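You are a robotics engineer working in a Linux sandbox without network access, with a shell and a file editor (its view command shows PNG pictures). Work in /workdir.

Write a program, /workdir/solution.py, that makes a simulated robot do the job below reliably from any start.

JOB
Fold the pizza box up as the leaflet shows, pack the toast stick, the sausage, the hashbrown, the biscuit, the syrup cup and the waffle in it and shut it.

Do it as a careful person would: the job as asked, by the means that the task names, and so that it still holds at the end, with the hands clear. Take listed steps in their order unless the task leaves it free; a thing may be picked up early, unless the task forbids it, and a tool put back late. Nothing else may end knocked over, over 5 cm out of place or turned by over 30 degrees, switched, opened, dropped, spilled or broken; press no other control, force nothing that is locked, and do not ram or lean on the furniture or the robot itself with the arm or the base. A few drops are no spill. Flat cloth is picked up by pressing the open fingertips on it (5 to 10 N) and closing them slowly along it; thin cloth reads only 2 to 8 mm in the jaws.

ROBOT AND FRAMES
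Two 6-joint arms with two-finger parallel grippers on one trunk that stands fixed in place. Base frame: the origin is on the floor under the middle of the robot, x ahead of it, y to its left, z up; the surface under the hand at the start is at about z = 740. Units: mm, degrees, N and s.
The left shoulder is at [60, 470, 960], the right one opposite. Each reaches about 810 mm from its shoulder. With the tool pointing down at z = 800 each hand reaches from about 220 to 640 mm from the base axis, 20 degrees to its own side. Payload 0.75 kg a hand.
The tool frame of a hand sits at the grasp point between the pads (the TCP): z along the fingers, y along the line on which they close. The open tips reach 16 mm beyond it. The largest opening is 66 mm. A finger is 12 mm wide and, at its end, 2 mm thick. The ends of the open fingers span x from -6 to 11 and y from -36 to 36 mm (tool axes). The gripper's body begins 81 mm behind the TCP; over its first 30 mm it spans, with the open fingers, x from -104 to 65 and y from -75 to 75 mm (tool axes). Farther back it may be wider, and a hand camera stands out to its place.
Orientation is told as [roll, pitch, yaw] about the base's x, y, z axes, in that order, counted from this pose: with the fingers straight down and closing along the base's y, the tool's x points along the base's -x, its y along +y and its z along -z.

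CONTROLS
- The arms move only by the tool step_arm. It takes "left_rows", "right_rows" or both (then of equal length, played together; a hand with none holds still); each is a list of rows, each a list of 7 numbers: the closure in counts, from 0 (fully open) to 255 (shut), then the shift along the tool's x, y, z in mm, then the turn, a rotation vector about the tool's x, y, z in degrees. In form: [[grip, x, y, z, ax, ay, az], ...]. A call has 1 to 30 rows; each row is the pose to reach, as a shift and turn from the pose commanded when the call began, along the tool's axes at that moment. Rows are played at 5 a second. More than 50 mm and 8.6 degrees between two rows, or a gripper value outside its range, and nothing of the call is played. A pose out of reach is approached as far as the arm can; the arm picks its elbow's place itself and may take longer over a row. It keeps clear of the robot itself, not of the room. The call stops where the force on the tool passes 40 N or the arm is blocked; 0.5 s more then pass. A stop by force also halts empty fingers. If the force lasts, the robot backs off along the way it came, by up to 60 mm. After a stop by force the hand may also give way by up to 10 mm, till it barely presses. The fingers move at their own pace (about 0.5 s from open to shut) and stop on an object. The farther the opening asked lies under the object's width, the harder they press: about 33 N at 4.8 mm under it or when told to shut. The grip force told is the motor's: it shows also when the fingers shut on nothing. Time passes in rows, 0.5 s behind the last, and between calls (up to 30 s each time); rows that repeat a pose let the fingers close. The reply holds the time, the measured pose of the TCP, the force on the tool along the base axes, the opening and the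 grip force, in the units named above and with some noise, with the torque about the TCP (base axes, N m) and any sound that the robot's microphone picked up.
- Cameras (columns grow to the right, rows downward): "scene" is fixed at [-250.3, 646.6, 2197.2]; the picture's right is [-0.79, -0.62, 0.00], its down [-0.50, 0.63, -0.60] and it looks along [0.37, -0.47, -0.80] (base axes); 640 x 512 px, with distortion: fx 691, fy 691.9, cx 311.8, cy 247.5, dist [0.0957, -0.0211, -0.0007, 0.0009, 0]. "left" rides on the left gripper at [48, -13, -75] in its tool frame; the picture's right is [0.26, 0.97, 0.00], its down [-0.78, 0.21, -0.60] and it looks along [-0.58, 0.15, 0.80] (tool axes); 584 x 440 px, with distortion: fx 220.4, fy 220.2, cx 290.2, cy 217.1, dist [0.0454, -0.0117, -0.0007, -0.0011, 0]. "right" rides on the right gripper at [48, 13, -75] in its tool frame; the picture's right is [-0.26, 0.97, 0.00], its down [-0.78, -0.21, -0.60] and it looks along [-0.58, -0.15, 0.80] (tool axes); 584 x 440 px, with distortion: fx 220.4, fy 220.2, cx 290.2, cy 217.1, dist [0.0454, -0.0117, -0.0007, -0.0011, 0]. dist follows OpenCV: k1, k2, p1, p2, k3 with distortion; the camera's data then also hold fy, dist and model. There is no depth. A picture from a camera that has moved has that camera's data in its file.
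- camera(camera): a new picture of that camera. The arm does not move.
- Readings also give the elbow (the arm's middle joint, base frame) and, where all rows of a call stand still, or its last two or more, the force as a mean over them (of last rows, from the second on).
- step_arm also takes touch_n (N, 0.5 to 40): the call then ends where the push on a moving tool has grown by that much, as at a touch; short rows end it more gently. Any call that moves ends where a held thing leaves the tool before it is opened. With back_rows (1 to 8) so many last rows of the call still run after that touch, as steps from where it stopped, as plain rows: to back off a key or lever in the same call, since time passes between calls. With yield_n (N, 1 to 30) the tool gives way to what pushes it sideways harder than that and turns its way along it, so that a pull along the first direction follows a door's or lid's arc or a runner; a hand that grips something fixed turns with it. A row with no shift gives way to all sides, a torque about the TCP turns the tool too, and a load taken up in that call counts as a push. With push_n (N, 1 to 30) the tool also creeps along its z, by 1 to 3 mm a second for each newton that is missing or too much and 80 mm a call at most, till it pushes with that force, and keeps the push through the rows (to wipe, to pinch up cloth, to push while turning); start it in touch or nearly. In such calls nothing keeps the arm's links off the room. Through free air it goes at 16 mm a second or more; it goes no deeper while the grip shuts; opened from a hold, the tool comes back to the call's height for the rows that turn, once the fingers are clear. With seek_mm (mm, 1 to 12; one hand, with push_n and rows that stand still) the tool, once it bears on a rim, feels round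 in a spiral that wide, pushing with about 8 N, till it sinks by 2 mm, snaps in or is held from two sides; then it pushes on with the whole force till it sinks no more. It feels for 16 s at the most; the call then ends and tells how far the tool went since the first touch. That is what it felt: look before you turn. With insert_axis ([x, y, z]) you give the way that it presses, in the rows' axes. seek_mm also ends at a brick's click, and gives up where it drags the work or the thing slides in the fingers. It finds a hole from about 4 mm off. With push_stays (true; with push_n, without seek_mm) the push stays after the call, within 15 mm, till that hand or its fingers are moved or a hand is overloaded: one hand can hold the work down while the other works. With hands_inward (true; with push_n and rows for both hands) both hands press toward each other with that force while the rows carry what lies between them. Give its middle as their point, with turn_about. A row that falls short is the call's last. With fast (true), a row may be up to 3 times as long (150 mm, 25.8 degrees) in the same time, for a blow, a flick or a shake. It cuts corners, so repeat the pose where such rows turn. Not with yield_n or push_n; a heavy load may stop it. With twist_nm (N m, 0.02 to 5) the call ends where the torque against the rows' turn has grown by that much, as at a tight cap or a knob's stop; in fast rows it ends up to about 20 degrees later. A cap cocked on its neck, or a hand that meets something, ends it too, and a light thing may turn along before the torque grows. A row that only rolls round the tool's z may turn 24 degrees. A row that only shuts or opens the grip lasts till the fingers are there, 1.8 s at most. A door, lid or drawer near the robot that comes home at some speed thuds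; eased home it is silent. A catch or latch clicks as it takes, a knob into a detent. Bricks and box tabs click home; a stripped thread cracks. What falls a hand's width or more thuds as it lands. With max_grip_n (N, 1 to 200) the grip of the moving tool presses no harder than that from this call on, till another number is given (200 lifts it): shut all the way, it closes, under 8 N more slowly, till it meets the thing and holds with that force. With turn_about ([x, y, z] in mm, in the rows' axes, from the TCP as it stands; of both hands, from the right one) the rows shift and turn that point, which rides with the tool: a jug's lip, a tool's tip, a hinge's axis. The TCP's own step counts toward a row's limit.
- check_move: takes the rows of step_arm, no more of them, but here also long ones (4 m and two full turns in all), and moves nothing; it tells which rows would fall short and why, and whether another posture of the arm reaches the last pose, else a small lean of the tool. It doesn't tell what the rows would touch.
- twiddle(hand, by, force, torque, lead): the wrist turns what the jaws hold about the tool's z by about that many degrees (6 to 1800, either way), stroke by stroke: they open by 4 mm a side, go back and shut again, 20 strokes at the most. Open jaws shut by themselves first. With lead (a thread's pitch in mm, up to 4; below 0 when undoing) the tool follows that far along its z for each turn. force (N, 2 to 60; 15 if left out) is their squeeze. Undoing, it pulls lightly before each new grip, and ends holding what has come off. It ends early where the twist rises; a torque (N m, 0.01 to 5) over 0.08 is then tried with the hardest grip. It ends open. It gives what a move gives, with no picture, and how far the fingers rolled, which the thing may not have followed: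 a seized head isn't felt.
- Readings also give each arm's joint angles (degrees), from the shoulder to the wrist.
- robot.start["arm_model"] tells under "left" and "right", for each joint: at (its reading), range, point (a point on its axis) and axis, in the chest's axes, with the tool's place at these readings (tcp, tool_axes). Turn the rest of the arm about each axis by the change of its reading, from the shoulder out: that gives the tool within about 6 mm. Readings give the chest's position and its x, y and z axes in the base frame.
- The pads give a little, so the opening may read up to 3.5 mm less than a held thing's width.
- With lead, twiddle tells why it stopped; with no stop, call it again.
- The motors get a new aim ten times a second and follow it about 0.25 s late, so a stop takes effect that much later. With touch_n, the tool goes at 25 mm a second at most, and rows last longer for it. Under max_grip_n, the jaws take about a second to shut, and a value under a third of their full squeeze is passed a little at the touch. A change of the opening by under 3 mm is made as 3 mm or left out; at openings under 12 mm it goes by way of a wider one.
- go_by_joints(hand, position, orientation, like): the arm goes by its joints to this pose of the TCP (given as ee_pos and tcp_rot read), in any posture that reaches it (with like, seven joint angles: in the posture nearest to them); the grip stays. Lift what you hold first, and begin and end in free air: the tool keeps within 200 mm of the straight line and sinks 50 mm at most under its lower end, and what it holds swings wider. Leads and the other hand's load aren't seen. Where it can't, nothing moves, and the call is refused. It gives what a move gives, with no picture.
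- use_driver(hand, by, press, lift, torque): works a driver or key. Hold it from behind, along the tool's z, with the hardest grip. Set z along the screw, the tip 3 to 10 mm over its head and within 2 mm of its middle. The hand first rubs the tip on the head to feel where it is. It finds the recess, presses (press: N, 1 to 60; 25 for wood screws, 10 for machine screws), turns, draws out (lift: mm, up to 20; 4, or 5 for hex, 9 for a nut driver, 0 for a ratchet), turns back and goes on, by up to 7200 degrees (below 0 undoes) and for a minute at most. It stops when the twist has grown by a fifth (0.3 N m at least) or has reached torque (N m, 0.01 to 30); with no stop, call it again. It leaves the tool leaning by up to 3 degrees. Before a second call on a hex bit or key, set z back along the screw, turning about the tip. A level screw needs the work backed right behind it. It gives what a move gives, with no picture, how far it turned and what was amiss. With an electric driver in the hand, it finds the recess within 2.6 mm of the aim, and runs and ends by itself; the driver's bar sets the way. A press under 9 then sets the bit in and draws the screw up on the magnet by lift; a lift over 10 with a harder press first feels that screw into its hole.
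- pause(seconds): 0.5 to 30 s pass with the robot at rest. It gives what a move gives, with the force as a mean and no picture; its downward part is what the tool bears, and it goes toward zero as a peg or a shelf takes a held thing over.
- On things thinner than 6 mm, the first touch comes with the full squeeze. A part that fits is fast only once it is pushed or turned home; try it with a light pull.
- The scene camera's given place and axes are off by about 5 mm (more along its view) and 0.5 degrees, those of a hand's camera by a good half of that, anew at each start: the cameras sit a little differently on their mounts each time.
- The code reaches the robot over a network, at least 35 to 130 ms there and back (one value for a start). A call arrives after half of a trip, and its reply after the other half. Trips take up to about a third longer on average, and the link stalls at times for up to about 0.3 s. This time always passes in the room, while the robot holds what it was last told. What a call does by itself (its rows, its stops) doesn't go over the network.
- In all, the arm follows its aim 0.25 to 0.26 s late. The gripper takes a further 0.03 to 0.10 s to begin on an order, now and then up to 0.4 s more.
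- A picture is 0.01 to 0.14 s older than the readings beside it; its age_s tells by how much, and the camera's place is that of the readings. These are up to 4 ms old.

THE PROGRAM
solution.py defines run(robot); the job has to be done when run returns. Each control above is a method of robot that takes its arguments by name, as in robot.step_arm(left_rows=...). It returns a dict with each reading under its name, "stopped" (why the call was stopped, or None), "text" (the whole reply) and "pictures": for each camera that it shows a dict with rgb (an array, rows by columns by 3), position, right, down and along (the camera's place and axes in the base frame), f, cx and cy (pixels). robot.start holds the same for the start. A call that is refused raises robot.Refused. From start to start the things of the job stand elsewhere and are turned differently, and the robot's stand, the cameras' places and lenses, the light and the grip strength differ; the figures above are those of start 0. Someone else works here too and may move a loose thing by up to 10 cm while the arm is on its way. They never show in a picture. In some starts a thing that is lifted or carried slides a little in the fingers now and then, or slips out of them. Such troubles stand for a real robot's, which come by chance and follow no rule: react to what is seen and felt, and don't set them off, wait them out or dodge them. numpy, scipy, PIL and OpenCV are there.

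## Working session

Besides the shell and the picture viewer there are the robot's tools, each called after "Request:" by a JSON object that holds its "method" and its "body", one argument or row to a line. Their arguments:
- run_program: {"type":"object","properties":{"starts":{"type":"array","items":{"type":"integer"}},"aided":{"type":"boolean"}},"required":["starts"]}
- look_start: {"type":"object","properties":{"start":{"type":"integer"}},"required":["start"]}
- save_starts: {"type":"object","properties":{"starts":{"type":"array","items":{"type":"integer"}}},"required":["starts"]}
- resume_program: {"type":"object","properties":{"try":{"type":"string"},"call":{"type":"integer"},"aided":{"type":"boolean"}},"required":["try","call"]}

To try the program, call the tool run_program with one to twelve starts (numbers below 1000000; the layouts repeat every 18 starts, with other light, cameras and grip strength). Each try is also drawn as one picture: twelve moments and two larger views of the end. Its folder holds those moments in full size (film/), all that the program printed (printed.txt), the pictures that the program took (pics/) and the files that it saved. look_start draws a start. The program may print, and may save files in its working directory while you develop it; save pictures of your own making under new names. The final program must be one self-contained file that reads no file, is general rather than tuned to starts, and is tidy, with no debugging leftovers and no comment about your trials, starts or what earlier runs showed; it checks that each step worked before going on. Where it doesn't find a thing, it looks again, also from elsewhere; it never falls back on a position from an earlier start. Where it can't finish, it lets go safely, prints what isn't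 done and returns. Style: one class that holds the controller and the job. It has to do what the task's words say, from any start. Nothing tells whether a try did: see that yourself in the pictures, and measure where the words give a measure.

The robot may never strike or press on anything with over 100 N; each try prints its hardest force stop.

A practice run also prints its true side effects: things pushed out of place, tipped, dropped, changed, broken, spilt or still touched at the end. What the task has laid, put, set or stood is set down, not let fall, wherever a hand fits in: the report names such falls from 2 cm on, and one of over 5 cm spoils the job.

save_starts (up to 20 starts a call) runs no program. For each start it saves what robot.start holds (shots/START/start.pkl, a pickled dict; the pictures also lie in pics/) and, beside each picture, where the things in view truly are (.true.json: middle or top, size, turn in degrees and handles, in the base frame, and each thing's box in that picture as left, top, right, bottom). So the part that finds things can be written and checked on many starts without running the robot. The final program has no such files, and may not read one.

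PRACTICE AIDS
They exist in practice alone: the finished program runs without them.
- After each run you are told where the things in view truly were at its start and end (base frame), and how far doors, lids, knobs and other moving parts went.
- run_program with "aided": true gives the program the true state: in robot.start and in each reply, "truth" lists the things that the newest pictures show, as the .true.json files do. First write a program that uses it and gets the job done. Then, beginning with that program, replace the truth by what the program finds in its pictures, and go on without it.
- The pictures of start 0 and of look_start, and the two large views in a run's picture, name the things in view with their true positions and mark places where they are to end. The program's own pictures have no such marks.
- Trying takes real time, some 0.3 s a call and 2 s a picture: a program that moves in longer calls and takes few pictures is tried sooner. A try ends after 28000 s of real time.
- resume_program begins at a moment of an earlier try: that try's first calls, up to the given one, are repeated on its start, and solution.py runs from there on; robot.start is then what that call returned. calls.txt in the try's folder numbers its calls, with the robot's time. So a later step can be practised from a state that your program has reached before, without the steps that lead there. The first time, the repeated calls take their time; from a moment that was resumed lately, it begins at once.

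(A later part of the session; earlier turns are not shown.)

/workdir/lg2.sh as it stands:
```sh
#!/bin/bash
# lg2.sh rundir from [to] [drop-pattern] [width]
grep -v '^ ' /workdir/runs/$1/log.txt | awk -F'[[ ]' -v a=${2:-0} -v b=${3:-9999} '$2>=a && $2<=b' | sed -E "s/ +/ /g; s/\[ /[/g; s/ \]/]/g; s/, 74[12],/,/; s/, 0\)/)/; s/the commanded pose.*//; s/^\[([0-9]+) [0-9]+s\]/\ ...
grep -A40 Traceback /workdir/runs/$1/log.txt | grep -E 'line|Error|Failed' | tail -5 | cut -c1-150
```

```bash
cd /workdir; ls runs/081_start281 | tail -30; ls runs/081_start281/pics | tail -12; cat v/t30.py; cat v/lib.py
```

```text
shot0813.pkl
shot0831.pkl
shot0834.pkl
shot0837.pkl
shot0839.pkl
shot0858.pkl
shot0861.pkl
shot0864.pkl
shot0866.pkl
shot0886.pkl
shot0889.pkl
shot0892.pkl
shot0894.pkl
shot0915.pkl
shot0918.pkl
shot0921.pkl
shot0924.pkl
shot0944.pkl
shot0947.pkl
shot0950.pkl
shot0952.pkl
shot0974.pkl
shot0978.pkl
shot0990.pkl
shot0992.pkl
shot1010.pkl
shot1014.pkl
shot1018.pkl
shot1027.pkl
solution.py
953_right.json
953_right.png
955_right.json
955_right.png
976_right.json
976_right.png
979_scene.json
979_scene.png
982_right.json
982_right.png
985_right.json
985_right.png
import sys,pickle,numpy as np,cv2
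# usage: run:call ...  -> montage of shots
ims=[]
for a in sys.argv[1:]:
    run,c=a.split(':')
    p=pickle.load(open(f'/workdir/runs/{run}/shot{int(c):04d}.pkl','rb'))[0]
    im=p['rgb'][...,::-1].copy()
    if p['name']=='scene': im=cv2.resize(im[70:430,110:590],(584,440))
    cv2.putText(im,f"{a} {p['name']}",(5,20),0,0.6,(0,0,255),2); ims.append(cv2.resize(im,(438,330),interpolation=cv2.INTER_AREA))
while len(ims)%3: ims.append(ims[0]*0)
cv2.imwrite('/workdir/v/a.png',np.vstack([np.hstack(ims[i:i+3]) for i in range(0,len(ims),3)]))
import glob,pickle,sys,json,types
exec(''.join(open(f).read()+'\n' for f in sorted(glob.glob('/workdir/src/[a-x]_*.py'))))
np.set_printoptions(suppress=True, precision=2, linewidth=200)
def job_of(start):
    return PizzaBoxJob(types.SimpleNamespace(start=start))
def shot(run, k=0):
    f=sorted(glob.glob(f'/workdir/runs/{run}/shot*.pkl'))[k] if isinstance(k,int) else f'/workdir/runs/{run}/shot{k}.pkl'
    pic,state,cov,shift,truth,calls=pickle.load(open(f,'rb'))
    j=job_of({}); j.state,j.covariance,j.camera_shift=state,cov,shift
    return j,pic,truth
def truth_of(k):
    d=json.load(open(glob.glob(f'/workdir/shots/{k}/pics/*scene.true.json')[0]))
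    return {t['name']:t for t in (d if isinstance(d,list) else d['things'])}
```

```bash
cd /workdir; cat src/c_vision.py
```

```text
    # ------------------------------------------------------------------ seeing

    def shoot(self, name):
        """A new picture, with the joint angles and the mount of the camera that took it."""
        picture = dict(self.call("camera", camera=name)["pictures"][name], name=name)
        picture["rgb"] = tinted(picture["rgb"], self.gains.get(name, 1))
        if name in HANDS:
            tip, tool = self.read_pose(name)
            picture["joints"] = self.read_joints(name)
            picture["mount"] = ((picture["position"] - tip) @ tool, tool.T @ camera_axes(picture))
        else:
            picture["arms"] = [np.concatenate(part) for part in zip(*(arm_balls(hand, self.joints(hand), OPEN) for hand in HANDS))]
        return picture

    def camera_pose(self, picture, state=None):
        """The camera's true place and axes."""
        state = self.state if state is None else state
        name = picture["name"]
        if name == "scene":
            return picture["position"] + state[SCENE][:3], turn(state[SCENE][3:]) @ camera_axes(picture)
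        tip, tool = forward(name, picture["joints"] + state[JOINTS[name]])
        tool = turn(state[WOBBLE][3:]) @ tool @ turn(state[MOUNT[name]])
        place, axes = picture["mount"]
        return tip + state[WOBBLE][:3] + tool @ (place + self.camera_shift[name]), tool @ axes

    def project(self, picture, points, state=None):
        place, axes = self.camera_pose(picture, state)
        return pixels(picture, (points - place) @ axes)

    def sight_fingers(self, pictures):
        """Finds how a hand's camera sits, from the edges of the open fingers in its pictures."""
        lines = []
        for s in (-1, 1):
            lines += [((2.5, 33 * s, 0), (-3.5, 33 * s, 0), Z), ((-5.6, 33 * s, -4.7), (-9.6, 33 * s, -57.7), -X),
                      ((6.05, 37.6 * s, -4.7), (10.9, 46.9 * s, -27.7), Y * s)]
        points = np.concatenate([np.linspace(a, b, 8) for a, b, _ in lines])
        ways = np.repeat([unit(vec(*b) - vec(*a)) for a, b, _ in lines], 8, 0)
        outs = np.repeat([out for _, _, out in lines], 8, 0)
        first = pictures[0]
        red = np.mean([cv2.GaussianBlur(p["rgb"][..., 0].astype(np.float32), (0, 0), 0.7) for p in pictures], 0)
        place, axes = first["mount"]
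        shift = vec(0, 0, -1.7)

        def seen(offset, at=points):
            return pixels(first, (at - place - offset) @ axes)

        for span in (18, 10, 5, 3):
            spot = seen(shift)
            normal = unit(seen(shift, points + ways) - spot)[:, ::-1] * [-1, 1]
            normal *= np.sign(((seen(shift, points + outs) - spot) * normal).sum(1))[:, None]
            steps = np.arange(-span - 2, span + 2.01, 0.25)
            line = sample(red, spot[:, None] + steps[:, None] * normal[:, None])
            rise = (line[:, 12:-4] - line[:, 4:-12]) / (line[:, :-16] + 30)
            found = rise.max(1) > 0.25
            target = spot + steps[8:-8][rise.argmax(1), None] * normal
            for _ in range(5):
                miss = ((target - seen(shift)) * normal).sum(1)
                slope = np.stack([((seen(shift + d) - seen(shift)) * normal).sum(1) for d in np.eye(3)], 1)
                weight = found / (1 + (miss / max(0.5, span / 5)) ** 2)
                shift = shift + np.linalg.solve(slope.T @ (slope * weight[:, None]) + np.eye(3) / 50,
                                                slope.T @ (weight * miss) - shift / 50)
        self.camera_shift[first["name"]] = shift

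    def learn_colours(self, pictures):
        """Balances a camera's white on the card, in these pictures too, and notes the colour of the table's wood."""
        name = pictures[0]["name"]
        card = np.concatenate([p["rgb"][self.silhouette(p, self.state, PANELS) > 0] for p in pictures]).astype(float)
        card = card[(card.min(1) > 70) & (card.max(1) < 250) & (card[:, 0] < 1.6 * card[:, 2])]
        if len(card) < 500:
            raise Failed(f"the {name} camera doesn't see the box")
        gains = CARD_COLOUR * np.median(card[:, 1:2] / card, 0)
        self.gains[name] = self.gains.get(name, 1) * gains
        for picture in pictures:
            picture["rgb"] = tinted(picture["rgb"], gains)
        colours = np.array([self.colours(picture["rgb"], 1.5) for picture in pictures])
        wooden = (colours[..., 0] > 0.25) & (colours[..., 1] > 0.3) & (colours[..., 2] > np.log(50))
        self.wood[name] = np.median(colours[wooden], 0)

    def calibrate(self, pictures):
        """Learns how a hand and its camera sit, from views of the box."""
        self.sight_fingers(pictures)
        self.learn_colours(pictures)
        good = 0
        for picture in pictures:
            with suppress(Failed):
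                self.observe(picture)
                good += 1
        if good < 3:
            raise Failed(f"the {pictures[0]['name']} hand's camera doesn't see the box")

    def top_view(self, picture, height, corner, size, scale):
        """The picture as seen from straight above at that height; rows run along x, columns along y."""
        x, y = np.meshgrid(*(corner[i] + np.arange(0, size[i], scale) for i in (0, 1)), indexing="ij")
        place, axes = self.camera_pose(picture)
        points = (np.stack([x, y, np.full_like(x, height)], -1) - place) @ axes
        spot = pixels(picture, points).astype(np.float32)
        spot[np.hypot(points[..., 0], points[..., 1]) > 1.8 * points[..., 2]] = -9
        return cv2.remap(picture["rgb"], spot[..., 0], spot[..., 1], cv2.INTER_LINEAR)

    def find_blank(self, picture):
        """The best match of the flat blank anywhere on the table: its score and the box's pose."""
        corner, scale, half = vec(-250, -1150), 5.0, 72
        view = self.top_view(picture, TABLE + CARD, corner, (1400, 2100), scale).astype(np.float32)
        warmth = np.log((view[..., 0] + 8) / (view[..., 2] + 8))
        card = ((warmth < 0.42) & (view[..., 2] > 85)).astype(np.float32)
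        wood = ((warmth > 0.55) & (view[..., 0] > 60)).astype(np.float32)
        middle = vec(0, -90, 0)
        best = (-1,)
        for yaw in range(-180, 180, 3):
            shape = np.zeros((2 * half + 1,) * 2, np.uint8)
            for *_, outline in PANELS.values():
                points = (np.c_[outline, np.zeros(len(outline))] - middle) @ turn(Z * yaw).T / scale + half
                cv2.fillPoly(shape, [np.round(points[:, 1::-1]).astype(np.int32)], 1)
            rim = cv2.dilate(shape, np.ones((7, 7))) - shape
            score = cv2.matchTemplate(card - wood, np.float32(shape / shape.sum() - 0.5 * rim / rim.sum()),
                                      cv2.TM_CCORR) / 1.5
            row, column = np.unravel_index(score.argmax(), score.shape)
            best = max(best, (score.max(), yaw, row, column))
        score, yaw, row, column = best
        return score, vec(*corner + (vec(row, column) + half) * scale - (turn(Z * yaw) @ middle)[:2], yaw)

    def map_table(self, pictures):
        """Maps how far each place lies from the table's rim and from the things that stand on it."""
        shape = tuple(int(size / MAP_STEP) for size in MAP_SIZE)
        places = np.dstack([*np.indices(shape) * MAP_STEP + MAP_CORNER[:, None, None], np.full(shape, TABLE)])
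        blank, unseen = np.zeros(shape, np.uint8), np.ones(shape, bool)
        for *_, outline in PANELS.values():
            corners = np.array([self.at(x, y, 0)[:2] for x, y in outline])
            cv2.fillPoly(blank, [np.int32((corners - MAP_CORNER)[:, ::-1] / MAP_STEP + 0.5)], 1)
        around = cv2.dilate(blank, np.ones((21, 21))) > blank
        table = cv2.dilate(blank, np.ones((5, 5)))
        for picture in pictures:
            view = self.top_view(picture, TABLE, MAP_CORNER, MAP_SIZE, MAP_STEP)
            red, green, blue = cv2.split(cv2.GaussianBlur(view.astype(np.float32), (0, 0), 0.7) + 8)
            hue, warmth = np.log(red / green), np.log(red / blue)
            usual = around & (warmth > PALE)
            light = np.log(red / np.median(red[usual]))  # glare makes wood paler, but also lighter
            table |= ((warmth > PALE) & (warmth + 2 * excess(light) > 0.65 * np.median(warmth[usual])) & (light > -0.5)
                      & (np.abs(hue - np.median(hue[usual])) < 0.17 + excess(light) / 3))
            eye, (middles, radii) = self.camera_pose(picture)[0], picture["arms"]
            aside = ((middles - eye) ** 2).sum(1) - (unit(places - eye) @ (middles - eye).T) ** 2
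            unseen &= (aside < (radii + 20) ** 2).any(-1) | (cv2.erode(view.max(-1), np.ones((5, 5))) == 0)
        parts = cv2.connectedComponents(cv2.morphologyEx(table, cv2.MORPH_OPEN, np.ones((7, 7))))[1]
        table = parts == np.median(parts[blank > 0])
        free = table | unseen & (depth_map(table) > -70)
        free[:int(np.median(table[:, blank.any(0)].argmax(0))) + 6] = True
        self.room, self.support = depth_map(free), depth_map(table)

    def forget(self, where, spread):
        """Widens the doubt about a part of the state."""
        index = np.atleast_1d(np.arange(STATE_SIZE)[where])
        self.covariance[index, index] += np.square(spread)

    def assume(self, name, angle, spread):
        """Takes a fold to be at an angle, whatever was thought of it."""
        self.covariance[FOLD[name], :] = self.covariance[:, FOLD[name]] = 0
        self.state[FOLD[name]] = angle
        self.forget(FOLD[name], spread)

    def edge_points(self, state, local):
        poses = panel_poses(state)
        points = np.zeros_like(local)
        for name, (rotation, shift) in poses.items():
            mine = EDGE_PANEL == name
            points[mine] = local[mine] @ rotation.T + shift
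        return points

    def hidden(self, eye, points, state):
        """Which of the box's edge points don't show: on a flat crease, or behind a food or another panel."""
        covered = (EDGE_FOLD >= 0) & (state[EDGE_FOLD] < 60)
        for name, pose in self.things.items():
            if name in PACKING:
                size, corner = THINGS[name][:2]
                for height in (pose[2] + 3, pose[2] + size[2]):
                    share = (height - eye[2]) / (points[:, 2] - eye[2])
                    hit = (eye + (points - eye) * share[:, None] - pose[:3]) @ turn(Z * pose[3])
                    covered |= (share > 0) & (share < 1.05) & (outline_distance(hit, size, corner) < 8)
        for name, (rotation, shift) in panel_poses(state).items():
            a, b = (eye - shift) @ rotation - Z * CARD / 2, (points - shift) @ rotation - Z * CARD / 2
            crosses = (a[2] * b[:, 2] < 0) & (np.abs(b[:, 2]) > CARD / 2 + 0.5) & (EDGE_PANEL != name)
            outline = np.float32(PANELS[name][3])
            for i in np.flatnonzero(crosses & ~covered):
                hit = a + (b[i] - a) * a[2] / (a[2] - b[i, 2])
                covered[i] = cv2.pointPolygonTest(outline, (hit[0], hit[1]), True) > -3
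        return covered

    @staticmethod
    def tints(picture):
        """The picture's blue, in which card is bright, and its warmth, in which wood is."""
        rgb = cv2.GaussianBlur(picture["rgb"].astype(np.float32), (0, 0), 0.7)
        return rgb[..., 2], np.log((rgb[..., 0] + 8) / (rgb[..., 2] + 8))

    def search(self, picture, panels, step):
        """The state with the box moved, by some steps of that many mm, to where its outline best parts card from wood."""
        blue, warmth = self.tints(picture)
        card, wood = (warmth < PALE) & (blue > 55), warmth > WARM
        eye, axes = self.camera_pose(picture)
        points = self.edge_points(self.state, EDGE_PLACE + Z * CARD / 2)
        out = self.edge_points(self.state, EDGE_PLACE + Z * CARD / 2 + EDGE_OUT) - points
        pick = np.flatnonzero(~self.hidden(eye, points, self.state) & np.isin(EDGE_PANEL, panels))[::2]
        ray = unit(points - eye)
        out = unit(out - ray * (out * ray).sum(1, keepdims=True))
        margin = (0.7 * step + 2 * np.linalg.norm(points - eye, axis=1) / picture["f"])[:, None]
        steps = np.arange(-10, 11)
        shifts = np.stack(np.meshgrid(steps, steps, [0]), -1).reshape(-1, 1, 3)
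        middle, best = self.at(0, 0, 0), (-np.inf,)
        for yaw in np.arange(-8, 9) * 0.35 * step:
            spots = []
            for side in (-1, 1):
                moved = ((points + side * margin * out)[pick] - middle) @ turn(Z * yaw).T + middle + shifts * step
                ahead = (moved - eye) @ axes
                spot = np.round(pixels(picture, ahead)).astype(int)
                inside = np.all((spot >= 0) & (spot < card.shape[::-1]), -1) & in_view(ahead)
                spots.append((spot[..., 1] * inside, spot[..., 0] * inside))
            score = ((card[spots[0]] & wood[spots[1]]).sum(1) - 0.5 * (wood[spots[0]] & inside).sum(1)
                     - 0.5 * np.linalg.norm(shifts[:, 0], axis=1) - 1.5 * abs(yaw) / step)
            best = max(best, (score.max(), *shifts[score.argmax(), 0, :2] * step, yaw))
        state = self.state.copy()
        state[BOX] += best[1:]
        return state

    def silhouette(self, picture, state, panels):
        """The part of the picture that these panels cover, less a narrow rim."""
        eye, axes = self.camera_pose(picture, state)
        poses, mask = panel_poses(state), np.zeros(picture["rgb"].shape[:2], np.uint8)
        for name in panels:
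            corners, (rotation, shift) = np.array(PANELS[name][3]), poses[name]
            rim = np.concatenate(np.linspace(corners, np.roll(corners, -1, 0), 12, axis=1))
            ahead = (rim @ rotation[:, :2].T + shift - eye) @ axes
            if in_view(ahead).sum() > 2:
                cv2.fillPoly(mask, [np.int32(pixels(picture, ahead[in_view(ahead)]) + 0.5)], 1)
        return np.float32(cv2.erode(mask, np.ones((5, 5))))

    def fit_edges(self, picture, state, prior, panels):
        """Fits the state, from a guess, to the cut edges of these panels."""
        blue, warmth = self.tints(picture)
        trust = np.linalg.inv(self.covariance)
        loose = np.diag(self.covariance) > 1e-4
        for limit in (24, 14, 8, 5, 3, 3):
            eye, axes = self.camera_pose(picture, state)
            floor = self.edge_points(state, EDGE_PLACE)
            up = self.edge_points(state, EDGE_PLACE + Z) - floor
            local = EDGE_PLACE + np.outer(((eye - floor) * up).sum(1) > 0, Z * CARD)

            def seen(state, at=local):
                return self.project(picture, self.edge_points(state, at), state)

            spot = seen(state)
            normal = unit(seen(state, local + EDGE_WAY) - spot)[:, ::-1] * [-1, 1]
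            normal *= np.sign(((seen(state, local + EDGE_OUT) - spot) * normal).sum(1))[:, None]
            slope = np.zeros((len(spot), STATE_SIZE))
            slope[:, loose] = np.stack([((seen(state + d) - spot) * normal).sum(1) / 0.01
                                        for d in np.eye(STATE_SIZE)[loose] * 0.01], 1)
            points = self.edge_points(state, local)
            visible = (np.isin(EDGE_PANEL, panels) & in_view((points - eye) @ axes) & ~self.hidden(eye, points, state)
                       & np.all((spot > 4) & (spot < vec(*blue.shape[::-1]) - 5), 1))
            doubt = np.sqrt(np.einsum("ij,jk,ik->i", slope, self.covariance, slope))
            span = np.minimum(limit, 3 + 3 * doubt)[:, None]
            steps = np.arange(-limit - 4, limit + 4.01, 0.5)
            where = spot[:, None] + steps[:, None] * normal[:, None]
            b, w = sample(blue, where), sample(warmth, where)
            steps = steps[8:-8]
            fall = b[:, 6:-10] - b[:, 10:-6]
            card_ends = (w[:, 2:-14] < PALE) & (b[:, 2:-14] > 55) & (np.maximum(w[:, 13:-3], w[:, 16:]) > w[:, 2:-14] + 0.25)
            score = fall * card_ends * (np.abs(steps) <= span) * (1 - 0.3 * (steps / span) ** 2)
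            k, i = score[:, 1:-1].argmax(1) + 1, np.arange(len(spot))
            before, peak, after = fall[i, k - 1], fall[i, k], fall[i, k + 1]
            usable = visible & (score[i, k] > 12) & (peak >= before) & (peak >= after)
            miss = steps[k] + 0.25 * (before - after) / np.minimum(before - 2 * peak + after, -1e-6)
            step = np.zeros(STATE_SIZE)
            for round_ in range(6):
                noise = max(0.5, limit / (3 + 1.5 * round_))
                weight = usable * 0.2 / noise ** 2 / (1 + ((miss - slope @ step) / noise) ** 2) ** 2
                posterior = np.linalg.inv(slope.T @ (slope * weight[:, None]) + trust)
                step = posterior @ (slope.T @ (weight * miss) - trust @ (state - prior))
            state = state + step
        wooden = (w > np.interp(b, [35, 55], [0.66, WARM])) & (b > 15)  # card in shade is rather warm too
        wrong = visible & wooden[:, :6].all(1) & (sample(self.silhouette(picture, state, panels), where[:, 2]) > 0.5)
        return Fit(state, (posterior + posterior.T) / 2, (usable & (np.abs(miss - slope @ step) < 1.2)).sum(), wrong.sum())

    def observe(self, picture, least=16):
        """Corrects the state by a picture of the box, trying several guesses where the doubt is wide. The foods
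        in the box go along."""
        self.state[WOBBLE] = 0
        self.covariance[WOBBLE, :] = self.covariance[:, WOBBLE] = 0
        self.forget(WOBBLE, [0.7, 0.7, 0.7, 0.2, 0.2, 0.2])
        for index in FOLD.values():  # a standing panel may have crept
            if self.state[index] > 20 and self.covariance[index, index] > FIXED:
                self.covariance[index, index] = max(self.covariance[index, index], 5)
        doubt = np.sqrt(np.diag(self.covariance))
        unsure = [name for name in CREASES if doubt[FOLD[name]] > 10]
        panels = [name for name in PANELS if not any(name in family(other) for other in unsure)]
        guesses = [self.state] + [self.search(picture, panels, step)
                                  for step, least in ((3.5, 1), (11.0, 10)) if doubt[BOX][2] > least]

        def best_of(fits):
            return max(fits, key=lambda fit: fit.right - fit.wrong - SURPRISE * (
                (fit.state - self.state) @ np.linalg.solve(self.covariance, fit.state - self.state)))

        best = known = best_of(self.fit_edges(picture, guess, self.state, panels) for guess in guesses)
        for name in unsure:
            panels += [name] + [other for other in family(name) if other not in unsure]
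            folds, angles = (LID, LID_POSES) if name == "lid" else ([FOLD[name]], [[0], [35], [65], [90]])
            guesses = np.tile([best.state, self.state], (len(angles) + 1, 1, 1))
            guesses[1:, :, folds] = np.array(angles)[:, None]
            best = best_of(self.fit_edges(picture, guess, prior, panels) for guess, prior in guesses)
        self.seen(picture, best)
        for fit in (best, known):
            if fit.right >= least + 3 * fit.wrong:
                inside = {name: (self.local(pose[:3]), pose[3] - self.state[BOX][2])
                          for name, pose in self.things.items() if name in PACKING and pose[2] == TABLE + CARD}
                self.state, self.covariance = fit.state, fit.covariance
                self.things.update({name: vec(*self.at(*place), yaw + self.state[BOX][2]) for name, (place, yaw) in inside.items()})
                return
        raise Failed("the box isn't where it was")

    # ------------------------------------------------------------------ the box's frame

    def at(self, x, y, z):
        """A point of the box's frame in the base frame."""
        return turn(Z * self.state[BOX][2]) @ vec(x, y, z) + vec(*self.state[BOX][:2], TABLE)

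    def way(self, x, y, z):
        return turn(Z * self.state[BOX][2]) @ vec(x, y, z)

    def local(self, point):
        return (point - self.at(0, 0, 0)) @ turn(Z * self.state[BOX][2])

    def tool(self, along, closing):
        """Tool axes with the fingers along one direction of the box's frame, closing along another."""
        z = unit(self.way(*along))
        x = unit(np.cross(self.way(*closing), z))
        return np.array([x, np.cross(z, x), z]).T
```

```bash
cd /workdir; r=081_start281; python3 v/t30.py $r:952 $r:974 $r:978 $r:1010 $r:1014 $r:1018 $r:990 $r:1027 $r:992
```

```text
(no output)
```

View /workdir/v/a.png

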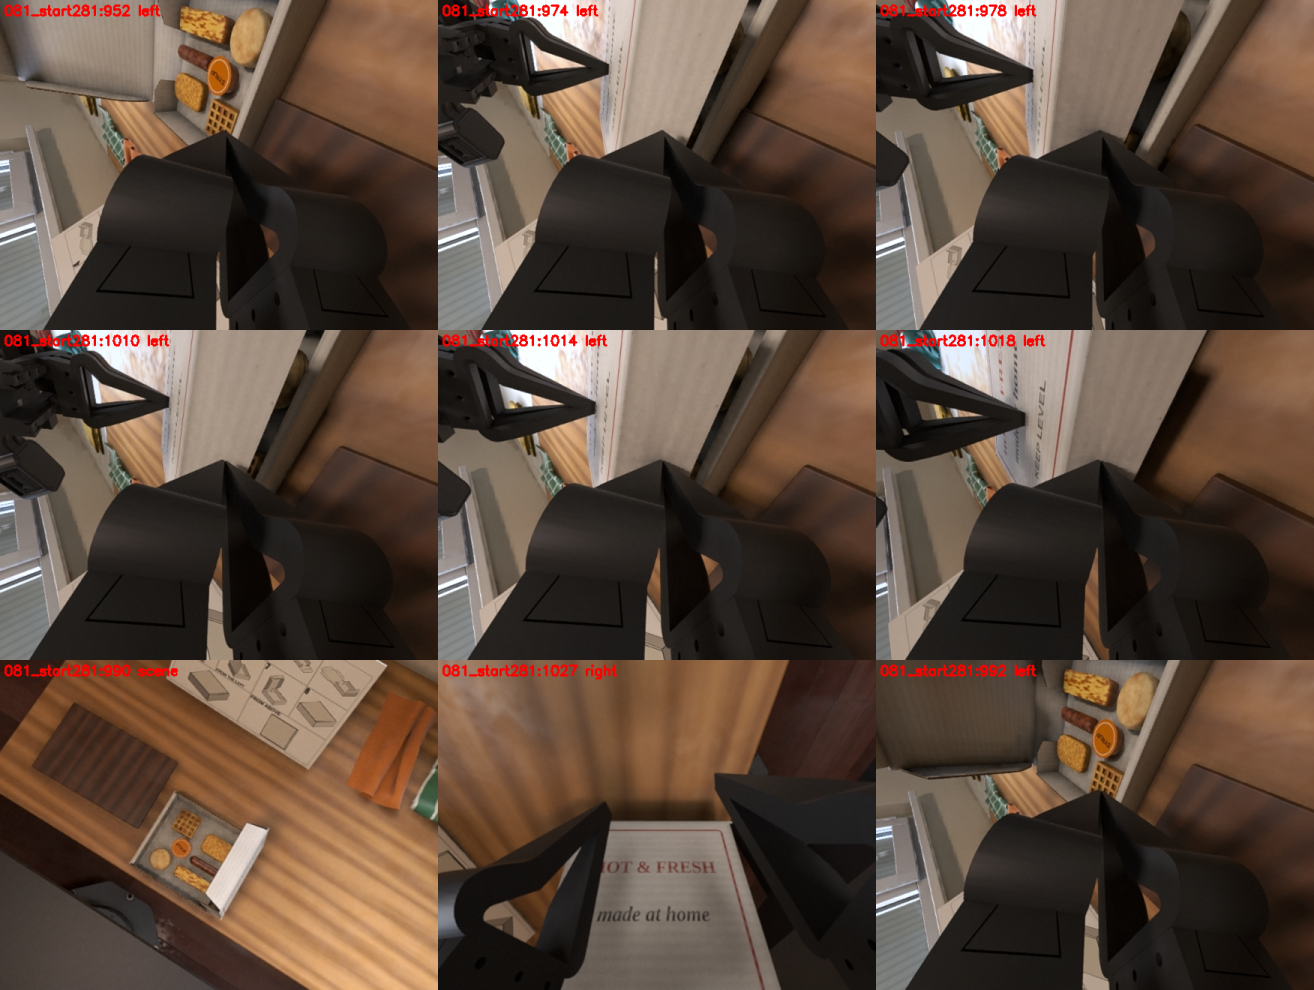

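```bash
cd /workdir; grep -v '^ ' runs/081_start281/log.txt | awk -F'[[ ]' '$2>=969 && $2<=1024' | grep -E 'push|tucked|guide|pressed' | sed -E 's/ +/ /g' | cut -c1-330 | sed -E 's/tip \[[^]]*\]//' | grep -vE '^\[(99|100[0-4])' ; sed -n 1,160p src/z_dev.py | grep -n "def peek" -A22
```

```text
[969 2262s] push [-20. 93.] miss 3.1  err [ 0.4 -3. -0.6] w 0.0 gf 11.1 F [-0.8 -1.2 0.6] box (393, -113, 741, 1, 0) front=90 top=78 inner=101 flap=60 lid=65 FW=98 NW=91 FFE=90
[978 2275s] tucked  err [ 0.1 0.4 -1.4] w 0.0 gf 7.8 F [ 1.7 2.1 -0.5] box (393, -120, 741, 2, 0) front=90 top=78 inner=101 flap=83 lid=73 FW=98 NW=91 FFE=90
[979 2278s] push [-8. 84.] miss 2.2  err [-1.5 1.4 -0.9] w 0.0 gf 11.7 F [-0.2 -0.1 0.1] box (393, -124, 741, 2, 0) front=90 top=78 inner=101 flap=81 lid=80 FW=98 NW=91 FFE=90
[979 2278s] guide  err [-1.7 0. -1.4] w 0.0 gf 8.1 F [-1. 1.7 0.3] box (393, -124, 741, 2, 0) front=90 top=78 inner=101 flap=81 lid=80 FW=98 NW=91 FFE=90
[980 2280s] push [ 1. 76.] miss 7.5  err [ 0.9 -0.8 7.4] w 0.0 gf 11.3 F [-5.7 -7.7 11.7] box (394, -124, 741, 2, 0) front=90 top=78 inner=101 flap=85 lid=76 FW=98 NW=91 FFE=90
[981 2282s] push [ 1. 76.] miss 7.6  err [ 1. -0.9 7.5] w 0.0 gf 11.6 F [-5.7 -8.2 12.3] box (394, -124, 741, 2, 0) front=90 top=78 inner=101 flap=86 lid=76 FW=98 NW=91 FFE=91
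[982 2283s] push [ 1. 76.] miss 7.8  err [ 1.3 -1.1 7.6] w 0.0 gf 12.4 F [-6.1 -8.3 12.1] box (394, -124, 741, 2, 0) front=90 top=78 inner=101 flap=86 lid=76 FW=98 NW=91 FFE=91
[983 2285s] push [ 1. 76.] miss 9.0  err [ 3.1 -2.6 8.1] w 0.0 gf 11.7 F [-5.5 -9.3 11.6] box (396, -126, 741, 1, 0) front=91 top=78 inner=101 flap=89 lid=76 FW=98 NW=91 FFE=91
[1005 2337s] push [-57. 88.] miss 1.9  err [-0.2 -1.7 0.7] w 0.0 gf 16.2 F [ 0.2 -0.8 0.4] box (400, -143, 741, 1, 0) front=90 top=78 inner=101 back=85 lid=60 FW=98 FBE=89 FFE=90
[1006 2339s] push [-20. 93.] miss 1.5  err [ 1. -1.1 0.3] w 0.0 gf 16.7 F [-0.1 -0.5 -0.4] box (400, -143, 741, 1, 0) front=90 top=78 inner=101 flap=61 lid=65 FW=98 NW=91 FFE=90
[1014 2352s] tucked  err [-0.2 -0.2 -0.6] w 0.5 gf 0.0 F [0.4 2.1 0.7] box (399, -155, 741, 1, 0) front=90 top=78 inner=101 flap=74 lid=74 FW=98 NW=91 FFE=90
[1015 2355s] push [-8. 84.] miss 1.1  err [-1. 0.1 -0.2] w 0.0 gf 16.7 F [-0.4 0.4 0.2] box (399, -158, 741, 1, 0) front=90 top=78 inner=101 flap=74 lid=80 FW=98 NW=91 FFE=90
[1015 2355s] guide  err [-1. 0.6 -0.4] w 0.4 gf 0.1 F [-1.3 2.5 0.6] box (399, -158, 741, 1, 0) front=90 top=78 inner=101 flap=74 lid=80 FW=98 NW=91 FFE=90
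[1016 2357s] push [ 1. 76.] miss 0.8  err [-0.2 -0.6 0.5] w 0.0 gf 16.6 F [0.8 0.8 0.3] box (400, -161, 741, 1, 0) front=90 top=78 inner=101 flap=68 lid=84 FW=98 NW=91 FFE=90
[1016 2357s] guide  err [-1.1 1.4 -1.5] w 0.5 gf 0.0 F [ 0.9 -0.8 -0.2] box (400, -161, 741, 1, 0) front=90 top=78 inner=101 flap=68 lid=84 FW=98 NW=91 FFE=90
[1017 2358s] push [ 6. 69.] miss 1.0  err [ 0. -0.9 0.5] w 0.0 gf 16.0 F [0.6 0.7 0.7] box (400, -161, 741, 1, 0) front=90 top=78 inner=101 flap=60 lid=84 FW=98 NW=91 FFE=90
[1017 2358s] guide  err [-4.8 -0.5 -3.5] w 0.5 gf 0.0 F [-1.3 1.5 -0.1] box (400, -161, 741, 1, 0) front=90 top=78 inner=101 flap=60 lid=84 FW=98 NW=91 FFE=90
[1021 2365s] pressed  err [ 0.7 -0.4 6. ] w 0.0 gf 16.4 F [-1.7 -2.3 7.7] box (401, -160, 741, 0, 0) front=90 top=78 inner=101 flap=25 lid=87 FW=98 NW=91 far=89
93:    def peek(self, label, camera="right"):
94-        if PEEK and not self.angles():
95-            self.snap(camera, label.replace(" ", "_"))
96-        self.tell(label)
97-
98-    def sync(self, camera="scene"):
99-        """dev: take box pose and folds from the truth"""
100-        if camera: self.shoot(camera)
101-        a = self.angles()
102-        for n, v in a.items():
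103-            self.state[FOLD[n]] = v
104-        s = self.state.copy(); s[BOX] = self.true_box()
105-        self.state[BOX] = s[BOX] + vec(0, -3, -0.6)
106-        self.log("sync", self.state[BOX], {SHORT[n]: round(v) for n, v in a.items() if abs(v) > 1})
107-
108-    def observe(self, picture, *a, **k):
109-        if getattr(self, "cheat", False):
110-            for n, t in self.truth.items():
111-                if n in NAMES:
112-                    i = FOLD[NAMES[n]]
113-                    self.state[i] = t["now"]; self.covariance[i, :] = self.covariance[:, i] = 0; self.covariance[i, i] = 0.5
114-        return super().observe(picture, *a, **k)
115-
```

```bash
cd /workdir; cat src/d_fold.py
```

```text
    # ------------------------------------------------------------------ folding

    def fingertips(self, hand, sense):
        """Where the pinning fingertip and the working one are."""
        tip, tool = self.pose(hand)
        half = tool[:, 1] * sense * self.opening(hand) / 2
        return tip - half, tip + half

    @staticmethod
    def spanning(pinning, working, down, sense):
        """The pose and opening with the fingertips at two points and the fingers about along `down`."""
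        across = unit(working - pinning)
        along = unit(down - across * (down @ across))
        return ((pinning + working) / 2, np.array([np.cross(across * sense, along), across * sense, along]).T,
                np.linalg.norm(working - pinning))

    def crease(self, name, along):
        """A crease that lies on the table, with the hand's easiest way of standing astride it."""
        parent, (x, y), axis, _ = PANELS[name]
        y -= 3.4 * (name == "inner")
        origin, out = self.at(*vec(x, y, 0) + np.abs(axis) * along), self.way(*np.cross(Z, axis))
        tilts = (0, 10, -10, 18, -18) if self.angle(name) > FLAT else (0,)
        walled = name in ("inner", "flap")  # the gripper's body leans over the side walls or the wings
        aside = np.cross(Z, out) * 19 * walled
        options = [Crease(origin + aside * sense, out, sense, tilt, lean)
                   for sense in (1, -1) for tilt in tilts for lean in ((34, 24) if walled else (STEEPEST, 36, 24))]
        return min(options, key=lambda crease: abs(crease.tilt) / 3 - 4 * crease.lean + self.strain(
            "right", [self.astride(crease, 5, CARD, lean, 50) for lean in np.linspace(-5, crease.lean, 7)]))

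    @staticmethod
    def astride(crease, inset, height, lean, width):
        """The pose with one fingertip that far inside a crease and that high, the other outside it."""
        lean = turn(np.cross(crease.out, Z) * lean)
        across, along = lean @ crease.out, lean @ turn(crease.out * crease.tilt) @ -Z
        side = np.cross(across * crease.sense, along)
        lift = TIP_THICKNESS * max(across[2], 0) + TIP_WIDTH / 2 * abs(side[2])
        return (crease.origin - crease.out * inset + Z * (height + lift) + across * width / 2,
                np.array([side, across * crease.sense, along]).T, width)

    def inset(self, crease):
        """How far inside the crease the pinning fingertip is."""
        return (crease.origin - self.fingertips("right", crease.sense)[0]) @ crease.out

    def pin(self, crease, inset):
        """Feels for the table with one fingertip and pins the card with the other; returns the lean at
        which the first just clears the table."""
        low = OPEN * np.sin(np.radians(5))
        self.press("right", self.astride(crease, inset, low, -5, OPEN), 12)
        table = self.fingertips("right", crease.sense)[1][2]
        self.bear("right", [self.astride(crease, inset, CARD, lean, OPEN) for lean in (-2.6, 0)], -Z * PIN)
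        card = self.fingertips("right", crease.sense)[0][2]
        self.tell(f"table {table - TABLE:.2f} card {card - table:.2f}")
        return np.degrees((table + 0.6 - card) / (OPEN - 4))

    def pinned(self, crease, inset, steps, push=PIN, pull=0.0, tighter=0.0, speed=7.0):
        """With one fingertip pressed on the card, goes through these leans and openings. A pull inward
        takes the squeeze off that fingertip, so that it doesn't slide."""
        self.bear("right", [(*self.astride(crease, inset, CARD, lean, width)[:2], width - tighter)
                            for lean, width in steps], -Z * push - crease.out * pull, speed)

    def follow(self, crease, inset):
        """The crease as it lies to the pinning fingertip, wherever that has slid to."""
        shift = (self.fingertips("right", crease.sense)[0] + crease.out * inset - crease.origin) * [1, 1, 0]
        self.force["right"][:2] = self.load["right"][:2]
        return crease._replace(origin=crease.origin + shift)

    def pinch(self, crease, inset, lean, span, length, push):
        """Shuts the jaws from that span on; tells whether they stop at the panel's edge. A steep
        panel doesn't stop them: it rises along the outer finger."""
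        while span > inset + 0.35 * length:
            self.pinned(crease, inset, [(lean, span - 5 * (lean > 20))] * 2, push, pull=2, tighter=10, speed=60)
            self.tell(f"pinch {span:.1f} inset {self.inset(crease):.1f}")
            if self.opening() > span - 8:
                return True
            span = self.opening() - 1
        return False

    def roll(self, crease, inset, leans, length, push):
        """The outer fingertip, which holds the panel's edge, lifts it as the hand rolls over the pinning one."""
        held = self.opening()
        angle = np.arccos(min((held - inset) / length, 1))
        ahead = angle + np.arcsin(inset / length * np.sin(np.radians(leans)))
        spans = held + length * (np.cos(ahead) - np.cos(angle)) - inset * (1 - np.cos(np.radians(leans)))
        steps = list(zip(leans, spans))
        for part, force in ((steps[:-9], push), (steps[-9:-5], PIN + 3), (steps[-5:], PIN + 1)):
            self.pinned(crease, inset, part, min(push, force), pull=2, tighter=10, speed=60)
        self.peek(f"rolled {leans[-1]:.0f} {spans[-1]:.1f} inset {self.inset(crease):.1f}")

    def raise_panel(self, name, crease, panel):
        """Takes a low panel's edge with one fingertip and rolls it up; tells if it got so steep that it could be leant over."""
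        angle, length = self.angle(name), panel.length
        inset, level = min(OPEN - 4 - length * np.cos(np.radians(angle)), 16), -1.5
        self.move("right", self.astride(crease, inset, 12, level if angle > FLAT else -5, OPEN), speed=15)
        self.settle("right")
        if angle > FLAT:
            self.press("right", self.astride(crease, inset, CARD, level, OPEN), PIN)
            self.squeeze, push = 8.5, PIN + 2
        else:
            level = self.pin(crease, inset) - 0.4  # the fingertip holds best at the very foot of the edge
            self.squeeze, push = 13.0, PIN + 9
            self.pinned(crease, inset, [(level, OPEN)] * 2, push)
        inset = self.inset(crease)
        self.disturb(name, angle + panel.gain)
        self.state[BOX][:2] -= 4 * crease.out[:2]
        lean, steep = level, True
        if self.pinch(crease, inset, level, inset + length * np.cos(np.radians(angle)), length, push):
            lean = crease.lean
            start = [level + 1, level + 3] if angle > FLAT else np.linspace(level + 0.3, 1, 5)
            self.roll(crease, inset, np.r_[start, np.linspace(3.5, lean, 12)], length, push)
            steep = angle > 15 and not self.pinch(crease, inset, lean, self.opening() - 1, length, PIN)
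        leant = steep and angle > 15
        if leant:
            self.squeeze = 12.0
            self.pinned(crease, inset, [(max(lean, 20), inset + 6), (crease.lean, 0.67 * inset + 2)], 12,
                        tighter=6, speed=4)
            self.peek("leant")
            self.assume(name, panel.leant, 11)
            self.pinned(crease, inset, [(crease.lean * 0.65, inset + 12), (0, inset + 32)], 8, speed=7)
        else:
            self.pinned(crease, inset, [(max(lean - 5, level), (self.opening() + OPEN) / 2),
                                        (max(lean - 12, level), OPEN), (level, OPEN)], 11, speed=60)
        return self.follow(crease, inset), leant

    @staticmethod
    def reaching(inset, angle):
        """The lean and opening that put the outer fingertip on a panel that stands at that angle."""
        a, radius = np.radians(angle), 0.7 * inset
        out = inset + TIP_THICKNESS + radius * np.cos(a) + CARD / 2 * np.sin(a)
        up = radius * np.sin(a) - CARD / 2 * (1 + np.cos(a))
        return np.degrees(np.arctan2(up, out)), np.hypot(out, up) - TIP_THICKNESS

    def flatten(self, name, crease, length, last):
        """Pins the card as far inside a raised panel as the jaws span, and holds the panel bent over to an angle."""
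        inset = min(length + 4, OPEN - length * np.cos(np.radians(self.state[FOLD[name]])) - 6)
        self.move("right", self.astride(crease, inset, 60, -1, OPEN), self.astride(crease, inset, 8, -1, OPEN), speed=15)
        self.settle("right")
        self.press("right", self.astride(crease, inset, CARD, -1, OPEN), PIN + 7)
        inset = self.inset(crease)
        self.disturb(name, lasting(last, HOLD) - 4)
        sweep = [self.reaching(inset, angle) for angle in np.linspace(85, last, 7)]
        self.squeeze = 15.0
        self.pinned(crease, inset, sweep, PIN + 2, pull=2, speed=6)
        self.peek(f"swept {last:.0f} inset {inset:.1f} {self.inset(crease):.1f}")
        if self.inset(crease) < inset - 9:  # the pin has slipped, and the box has been drawn in under it
            self.state[BOX][:2] -= 12 * crease.out[:2]
            self.forget(BOX, [14, 14, 2])
        self.call("pause", seconds=HOLD)
        self.pinned(crease, inset, sweep[-2::-1] + [(0, OPEN)], 8, speed=6)
        return self.follow(crease, inset)

    def stand_up(self, name, along):
        """Raises a flat panel and bends it over so far that it springs back to about upright."""
        panel = STANDING[name.split()[-1]]
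        bend, sweeps, leant, angles = panel.bend, 0, False, []
        for count in range(14):
            inset = 18 + 1.3 * excess(self.state[FOLD[name]] - 38)  # so that the camera sees the panel's inner face
            try:
                if count:
                    tip, tool, _ = self.astride(self.crease(name, along), (inset + 45) * (inset > 25), 150, 0, OPEN)
                    self.travel("right", self.handy(tip), tool, OPEN, height=TABLE + 62)
                    self.look()
                self.travel("right", *self.astride(self.crease(name, along), inset, 62, 0, OPEN),
                            height=TABLE + (62 if count else 110))
                self.look()
            except Failed:
                self.relocate()
                self.travel("right", *self.astride(self.crease(name, along), inset, 62, 0, OPEN))
            angle, crease = self.angle(name), self.crease(name, along)
            self.log("crease", name, along, crease.sense, crease.tilt, crease.lean, round(angle))
            if sweeps and angle >= panel.least or (sweeps > 2 or leant and not bend) and (
                    self.state[FOLD[name]] >= panel.least - 4 * sweeps):
                return
            angles.append(self.state[FOLD[name]])
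            if count > 2 and angles[-1] < angles[-4] + 5:
                break
            if self.state[FOLD[name]] < 50 or not bend:
                crease, leant = self.raise_panel(name, crease, panel)
            else:
                bend = min(bend + 8 * bool(sweeps and angle), 172)
                crease, sweeps = self.flatten(name, crease, panel.length, bend), sweeps + 1
            inset, width = self.inset(crease), self.width["right"]
            self.move("right", self.astride(crease, inset, 8, 0, width),
                      self.astride(crease, inset + (OPEN - width) / 2, 14, 0, OPEN), speed=15)
        raise Failed(f"the {name} panel doesn't stand")

    def retreat(self, hand):
        """Stops pressing, lets go, turns the hand upright over its lower fingertip and lifts it clear."""
        self.squeeze = 200.0
        tip, tool = self.pose(hand)
        self.aim[hand], self.effort[hand], self.width[hand] = self.joints(hand), np.zeros(6), self.opening(hand)
        half = tool[:, 1] * np.copysign(0.5, tool[2, 1])
        lower, wide = tip - half * self.opening(hand) + Z * 4, np.clip(self.opening(hand) + 15, 30, OPEN)
        upright = turn(unit(np.cross(tool[:, 2], -Z)) * max(np.degrees(np.arccos(-tool[2, 2])) - 8, 0))
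        if not self.reaches(hand, tip + Z * 95, upright @ tool, 2):
            upright = np.eye(3)
        self.move(hand, (tip + Z, tool), (tip + Z * 2.5, tool), (tip + Z * 4, tool), (lower + half * wide, tool, wide),
                  speed=4)
        tip = lower + upright @ half * wide
        self.move(hand, (tip, upright @ tool), (tip + Z * excess(TABLE + 95 - tip[2]), upright @ tool), speed=20)

    def withdraw(self, hand):
        """Lets go and draws the hand back along its fingers."""
        tip, tool = self.pose(hand)
        self.aim[hand], self.effort[hand] = self.joints(hand), np.zeros(6)
        width = min(self.opening(hand) + 25 * (self.opening(hand) > 0.8), OPEN)
        self.move(hand, (tip, tool, width))
        if self.reaches(hand, tip - tool[:, 2] * 65, tool, 1):
            self.move(hand, (tip - tool[:, 2] * 65, tool), speed=12)

    def let_go(self):
        """Frees both hands from whatever they hold or touch. A hand that is blocked tries again after the other."""
        free = {hand for hand in HANDS if np.linalg.norm(self.pose(hand)[0] - PARKED[hand]) < 30}
        for hand in ("right", "left") * 2:
            tip, tool = self.pose(hand)
            self.trim[hand] = np.zeros(6)
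            if hand not in free:
                with suppress(Failed, self.robot.Refused):
                    if hand == "right" and tip[2] < TABLE + 65 and abs(tool[2, 1]) > 0.25:
                        self.retreat(hand)
                    else:
                        self.withdraw(hand)
                    free.add(hand)

    def attempt(self, step, *arguments, tries=6):
        """Does a step; where it goes wrong, lets go, finds the box anew and tries again."""
        for count in range(tries):
            try:
                if count:
                    self.relocate()
                return step(*arguments)
            except (Failed, self.robot.Refused) as trouble:
                self.log("RETRY", step.__name__, trouble)
                self.let_go()
                if count == tries - 1:
                    raise

    def fold_all(self, fold, cost, ways):
        """Folds some panels, the easiest first; a way is a panel's name and where to work on it."""
        tried = {way: [] for way in ways}

        def price(way, spot):
            """The cost of a way, which is higher about the box's places at which it has failed."""
            return cost(*way, spot) + sum(6 + 18 * (np.linalg.norm(spot(0, 0) - place, axis=1) < 25) for place in tried[way])

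        def fold_easiest():
            way = list(tried)[self.make_room(*[partial(price, way) for way in tried])]
            tried[way].append(self.state[BOX][:2].copy())
            fold(*way)
            return way[0]

        while tried:
            done = self.attempt(fold_easiest)
            tried = {way: places for way, places in tried.items() if way[0] != done}
            self.mark(done.replace(" ", "_"))

    def ear_cost(self, name, corner, spot):
        pin = spot(corner[0] * 76, corner[1] * 60)
        return self.upright_cost(pin, 140) + 5 * excess(40 - on_map(self.support, pin))

    def fold_ear(self, name, corner):
        """One fingertip pins the floor near the corner while the hand turns and shuts the ear against it.

        The other fingertip leads its finger: a push at the ear's top would lean the wall in and run the ear aground.
        """
        s, e = corner

        def pose(sense, heading, width, height=0.0):
            cos, sin = np.cos(np.radians(heading)), np.sin(np.radians(heading))
            pinning = self.at(s * 79, e * 63, CARD + height)
            lead = np.interp(heading, [-20, 25, 60], [0.24, 0, -0.33]) * self.way(-s * cos, -e * sin, 0)
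            return self.spanning(pinning, pinning + unit(self.way(-s * sin, e * cos, 0.07)) * width, lead - Z, sense)

        sweep = ((-53, OPEN), (-22, 61), (-3, 55), (19, 39), (37, 23), (51, 11), (63, CARD + 2))
        pose = partial(pose, min((1, -1), key=lambda sense: self.strain("right", [pose(sense, *step) for step in sweep])))
        self.travel("right", *pose(*sweep[0], 62))
        self.settle("right", tries=2)
        self.move("right", pose(*sweep[0], 8), speed=14)
        self.press("right", pose(*sweep[0]), PIN + 1)
        self.disturb(name, 85)
        self.state[FOLD[PANELS[name][0]]], yaw = 77, self.state[BOX][2]
        self.squared.discard(PANELS[name][0])
        self.squeeze = 20.0
        self.bear("right", [pose(*step) for step in sweep[1:]], -Z * PIN)
        self.bear("right", [pose(*sweep[-1])] * 3, -Z * 6)
        self.peek("ear over")
        self.call("pause", seconds=HOLD)
        self.squeeze = 8.0
        self.bear("right", [pose(48, 30), pose(30, OPEN)], -Z * 8, speed=9)
        self.peek("ear free")
        self.move("right", pose(30, OPEN, 10), pose(30, OPEN, 70), speed=25)
        self.relocate()
        if self.state[FOLD[name]] < 50 or abs(self.state[BOX][2] - yaw) > 8:
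            raise Failed(f"the {name} isn't folded in")
        self.assume(name, 85, 4)
```

```bash
cd /workdir; ./lg2.sh 081_start281 611 668 'NBE|FBE|FW|NW|NFE|FFE|front|top|inner|near|far' 200 | cut -c1-170; grep -n "STANDING" -A12 src/a_head.py | head -30
```

```text
611 look right 39/0 d [-6. 0. 0.5]~2/80~2/80
611 crease far wing -225 -1 0 46.0 97
611 MARK far_wing call 611
611 place [-12. -96. 48.] 23 0 now 952 room 62
617 look right 148/0 d [-5.7 0.9 -0.3]~0/79~0/100~2/80~2/80
617 place [0. 0. 0.] 0 0 now 0 room 63
619 look right 49/0 d [-6.3 0.1 -0.4]~2/80~2/80
619 crease flap 0 -1 0 34 0
624 table 0.13 card 2.61 err [-1.4 -0.4 -0.3] w 65.6 gf 0.1 F [-0.6 -0.1 13.1] (511,-258,-19)
626 pinch 60.4 inset 14.4 err [-1.4 -1.1 -0.5] w 60.6 gf 12.0 F [-2.1 -3.4 25.3] (510,-259,-19)
629 rolled 34 57.1 inset 8.0 err [-1.1 -4.4 -2.6] w 49.9 gf 6.3 F [-0.4 -5.1 15.6] (510,-259,-19) flap=45
633 look right 58/0 d [-7.1 -0.8 -0.3] flap=20~2/18~2/80~2/80
635 look right 48/0 d [-6.8 -0.7 -0.4]~2/80~2/80
635 crease flap 0 -1 0 34 19
640 pinch 58.3 inset 15.4 err [1.5 0.2 -0.2] w 57.0 gf 8.1 F [0.1 -0.6 16.7] (511,-258,-19) flap=18
643 rolled 34 49.9 inset 10.4 err [0.5 -2.3 -2.4] w 42.2 gf 3.3 F [0.6 -4. 7.9] (513,-253,-20) flap=58
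644 pinch 41.2 inset 10.3 err [0.1 -6.8 0.3] w 39.4 gf 8.4 F [-0.7 -4.1 23.1] (514,-248,-20) flap=53
648 look right 58/0 d [-6.5 -1.3 0.4] flap=30~2/28~2/80~2/80
650 look right 44/0 d [-6.1 -0.9 0.4]~2/80~2/80
650 crease flap 0 -1 0 34 29
656 pinch 54.1 inset 14.3 err [-0.4 0.6 -0.4] w 52.1 gf 7.9 F [2.1 -0.7 13.9] (514,-248,-20) flap=28
659 rolled 34 44.4 inset 9.3 err [-0.6 -2.4 -2.9] w 37.0 gf 4.5 F [0.4 -2.7 17.4] (515,-246,-20) flap=73
660 pinch 36.0 inset 9.4 err [-1.6 -1.5 -3.2] w 21.8 gf 0.5 F [-0.2 -3.3 9.8] (517,-241,-20) flap=91
661 leant err [-1.8 -2.8 -2.9] w 4.9 gf 0.0 F [-2.4 -2.7 17.9] (517,-242,-20) flap=115
665 look right 71/0 d [-6.2 -2.7 0.1] flap=65~2/60~2/80
667 look right 57/0 d [-6.1 -2.1 0.1] flap=64~2/60~2/80
667 crease flap 0 -1 0 34 64
667 MARK flap call 667
667 MARK stage6 call 667
667 place [-120. 120. 24.] 47 24 now 355 room 20
93:STANDING = {"near": Standing(53.2, 14, 70, 80, 156), "far": Standing(53.2, 14, 70, 80, 156),
94-            "wing": Standing(44, 16, 76, 88, 163), "flap": Standing(45, 15, 67, 52, 0), "inner": Standing(53.5, 7, 59, 45, 0)}
95-
96-# The folds of the tray once its front wall is latched.
97-TRAY = {"front": 90, "top": 83, "inner": 97, "near": 89, "far": 89, "near front ear": 90, "far front ear": 90}
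98-
99-# The board and the foods: size, radius of the corners, colour beside the table's wood, grain, how much
100-# white light they may mirror, and the height of their top's edge.
101-Thing = namedtuple("Thing", "size corner tint grain glares brim")
102-THINGS = {
103-    "board": Thing((190, 300, 12), 0, (0.01, -0.15, -0.68), 0.03, (0, 0.12, 0.3), 12),
104-    "toast stick": Thing((99, 27, 20), 3, (-0.02, 0.3, 0.32), 0.09, (0,), 18),
105-    "sausage": Thing((85, 20, 20), 9, (0.23, -0.03, -0.5), 0.07, (0, 0.1), 12),
```

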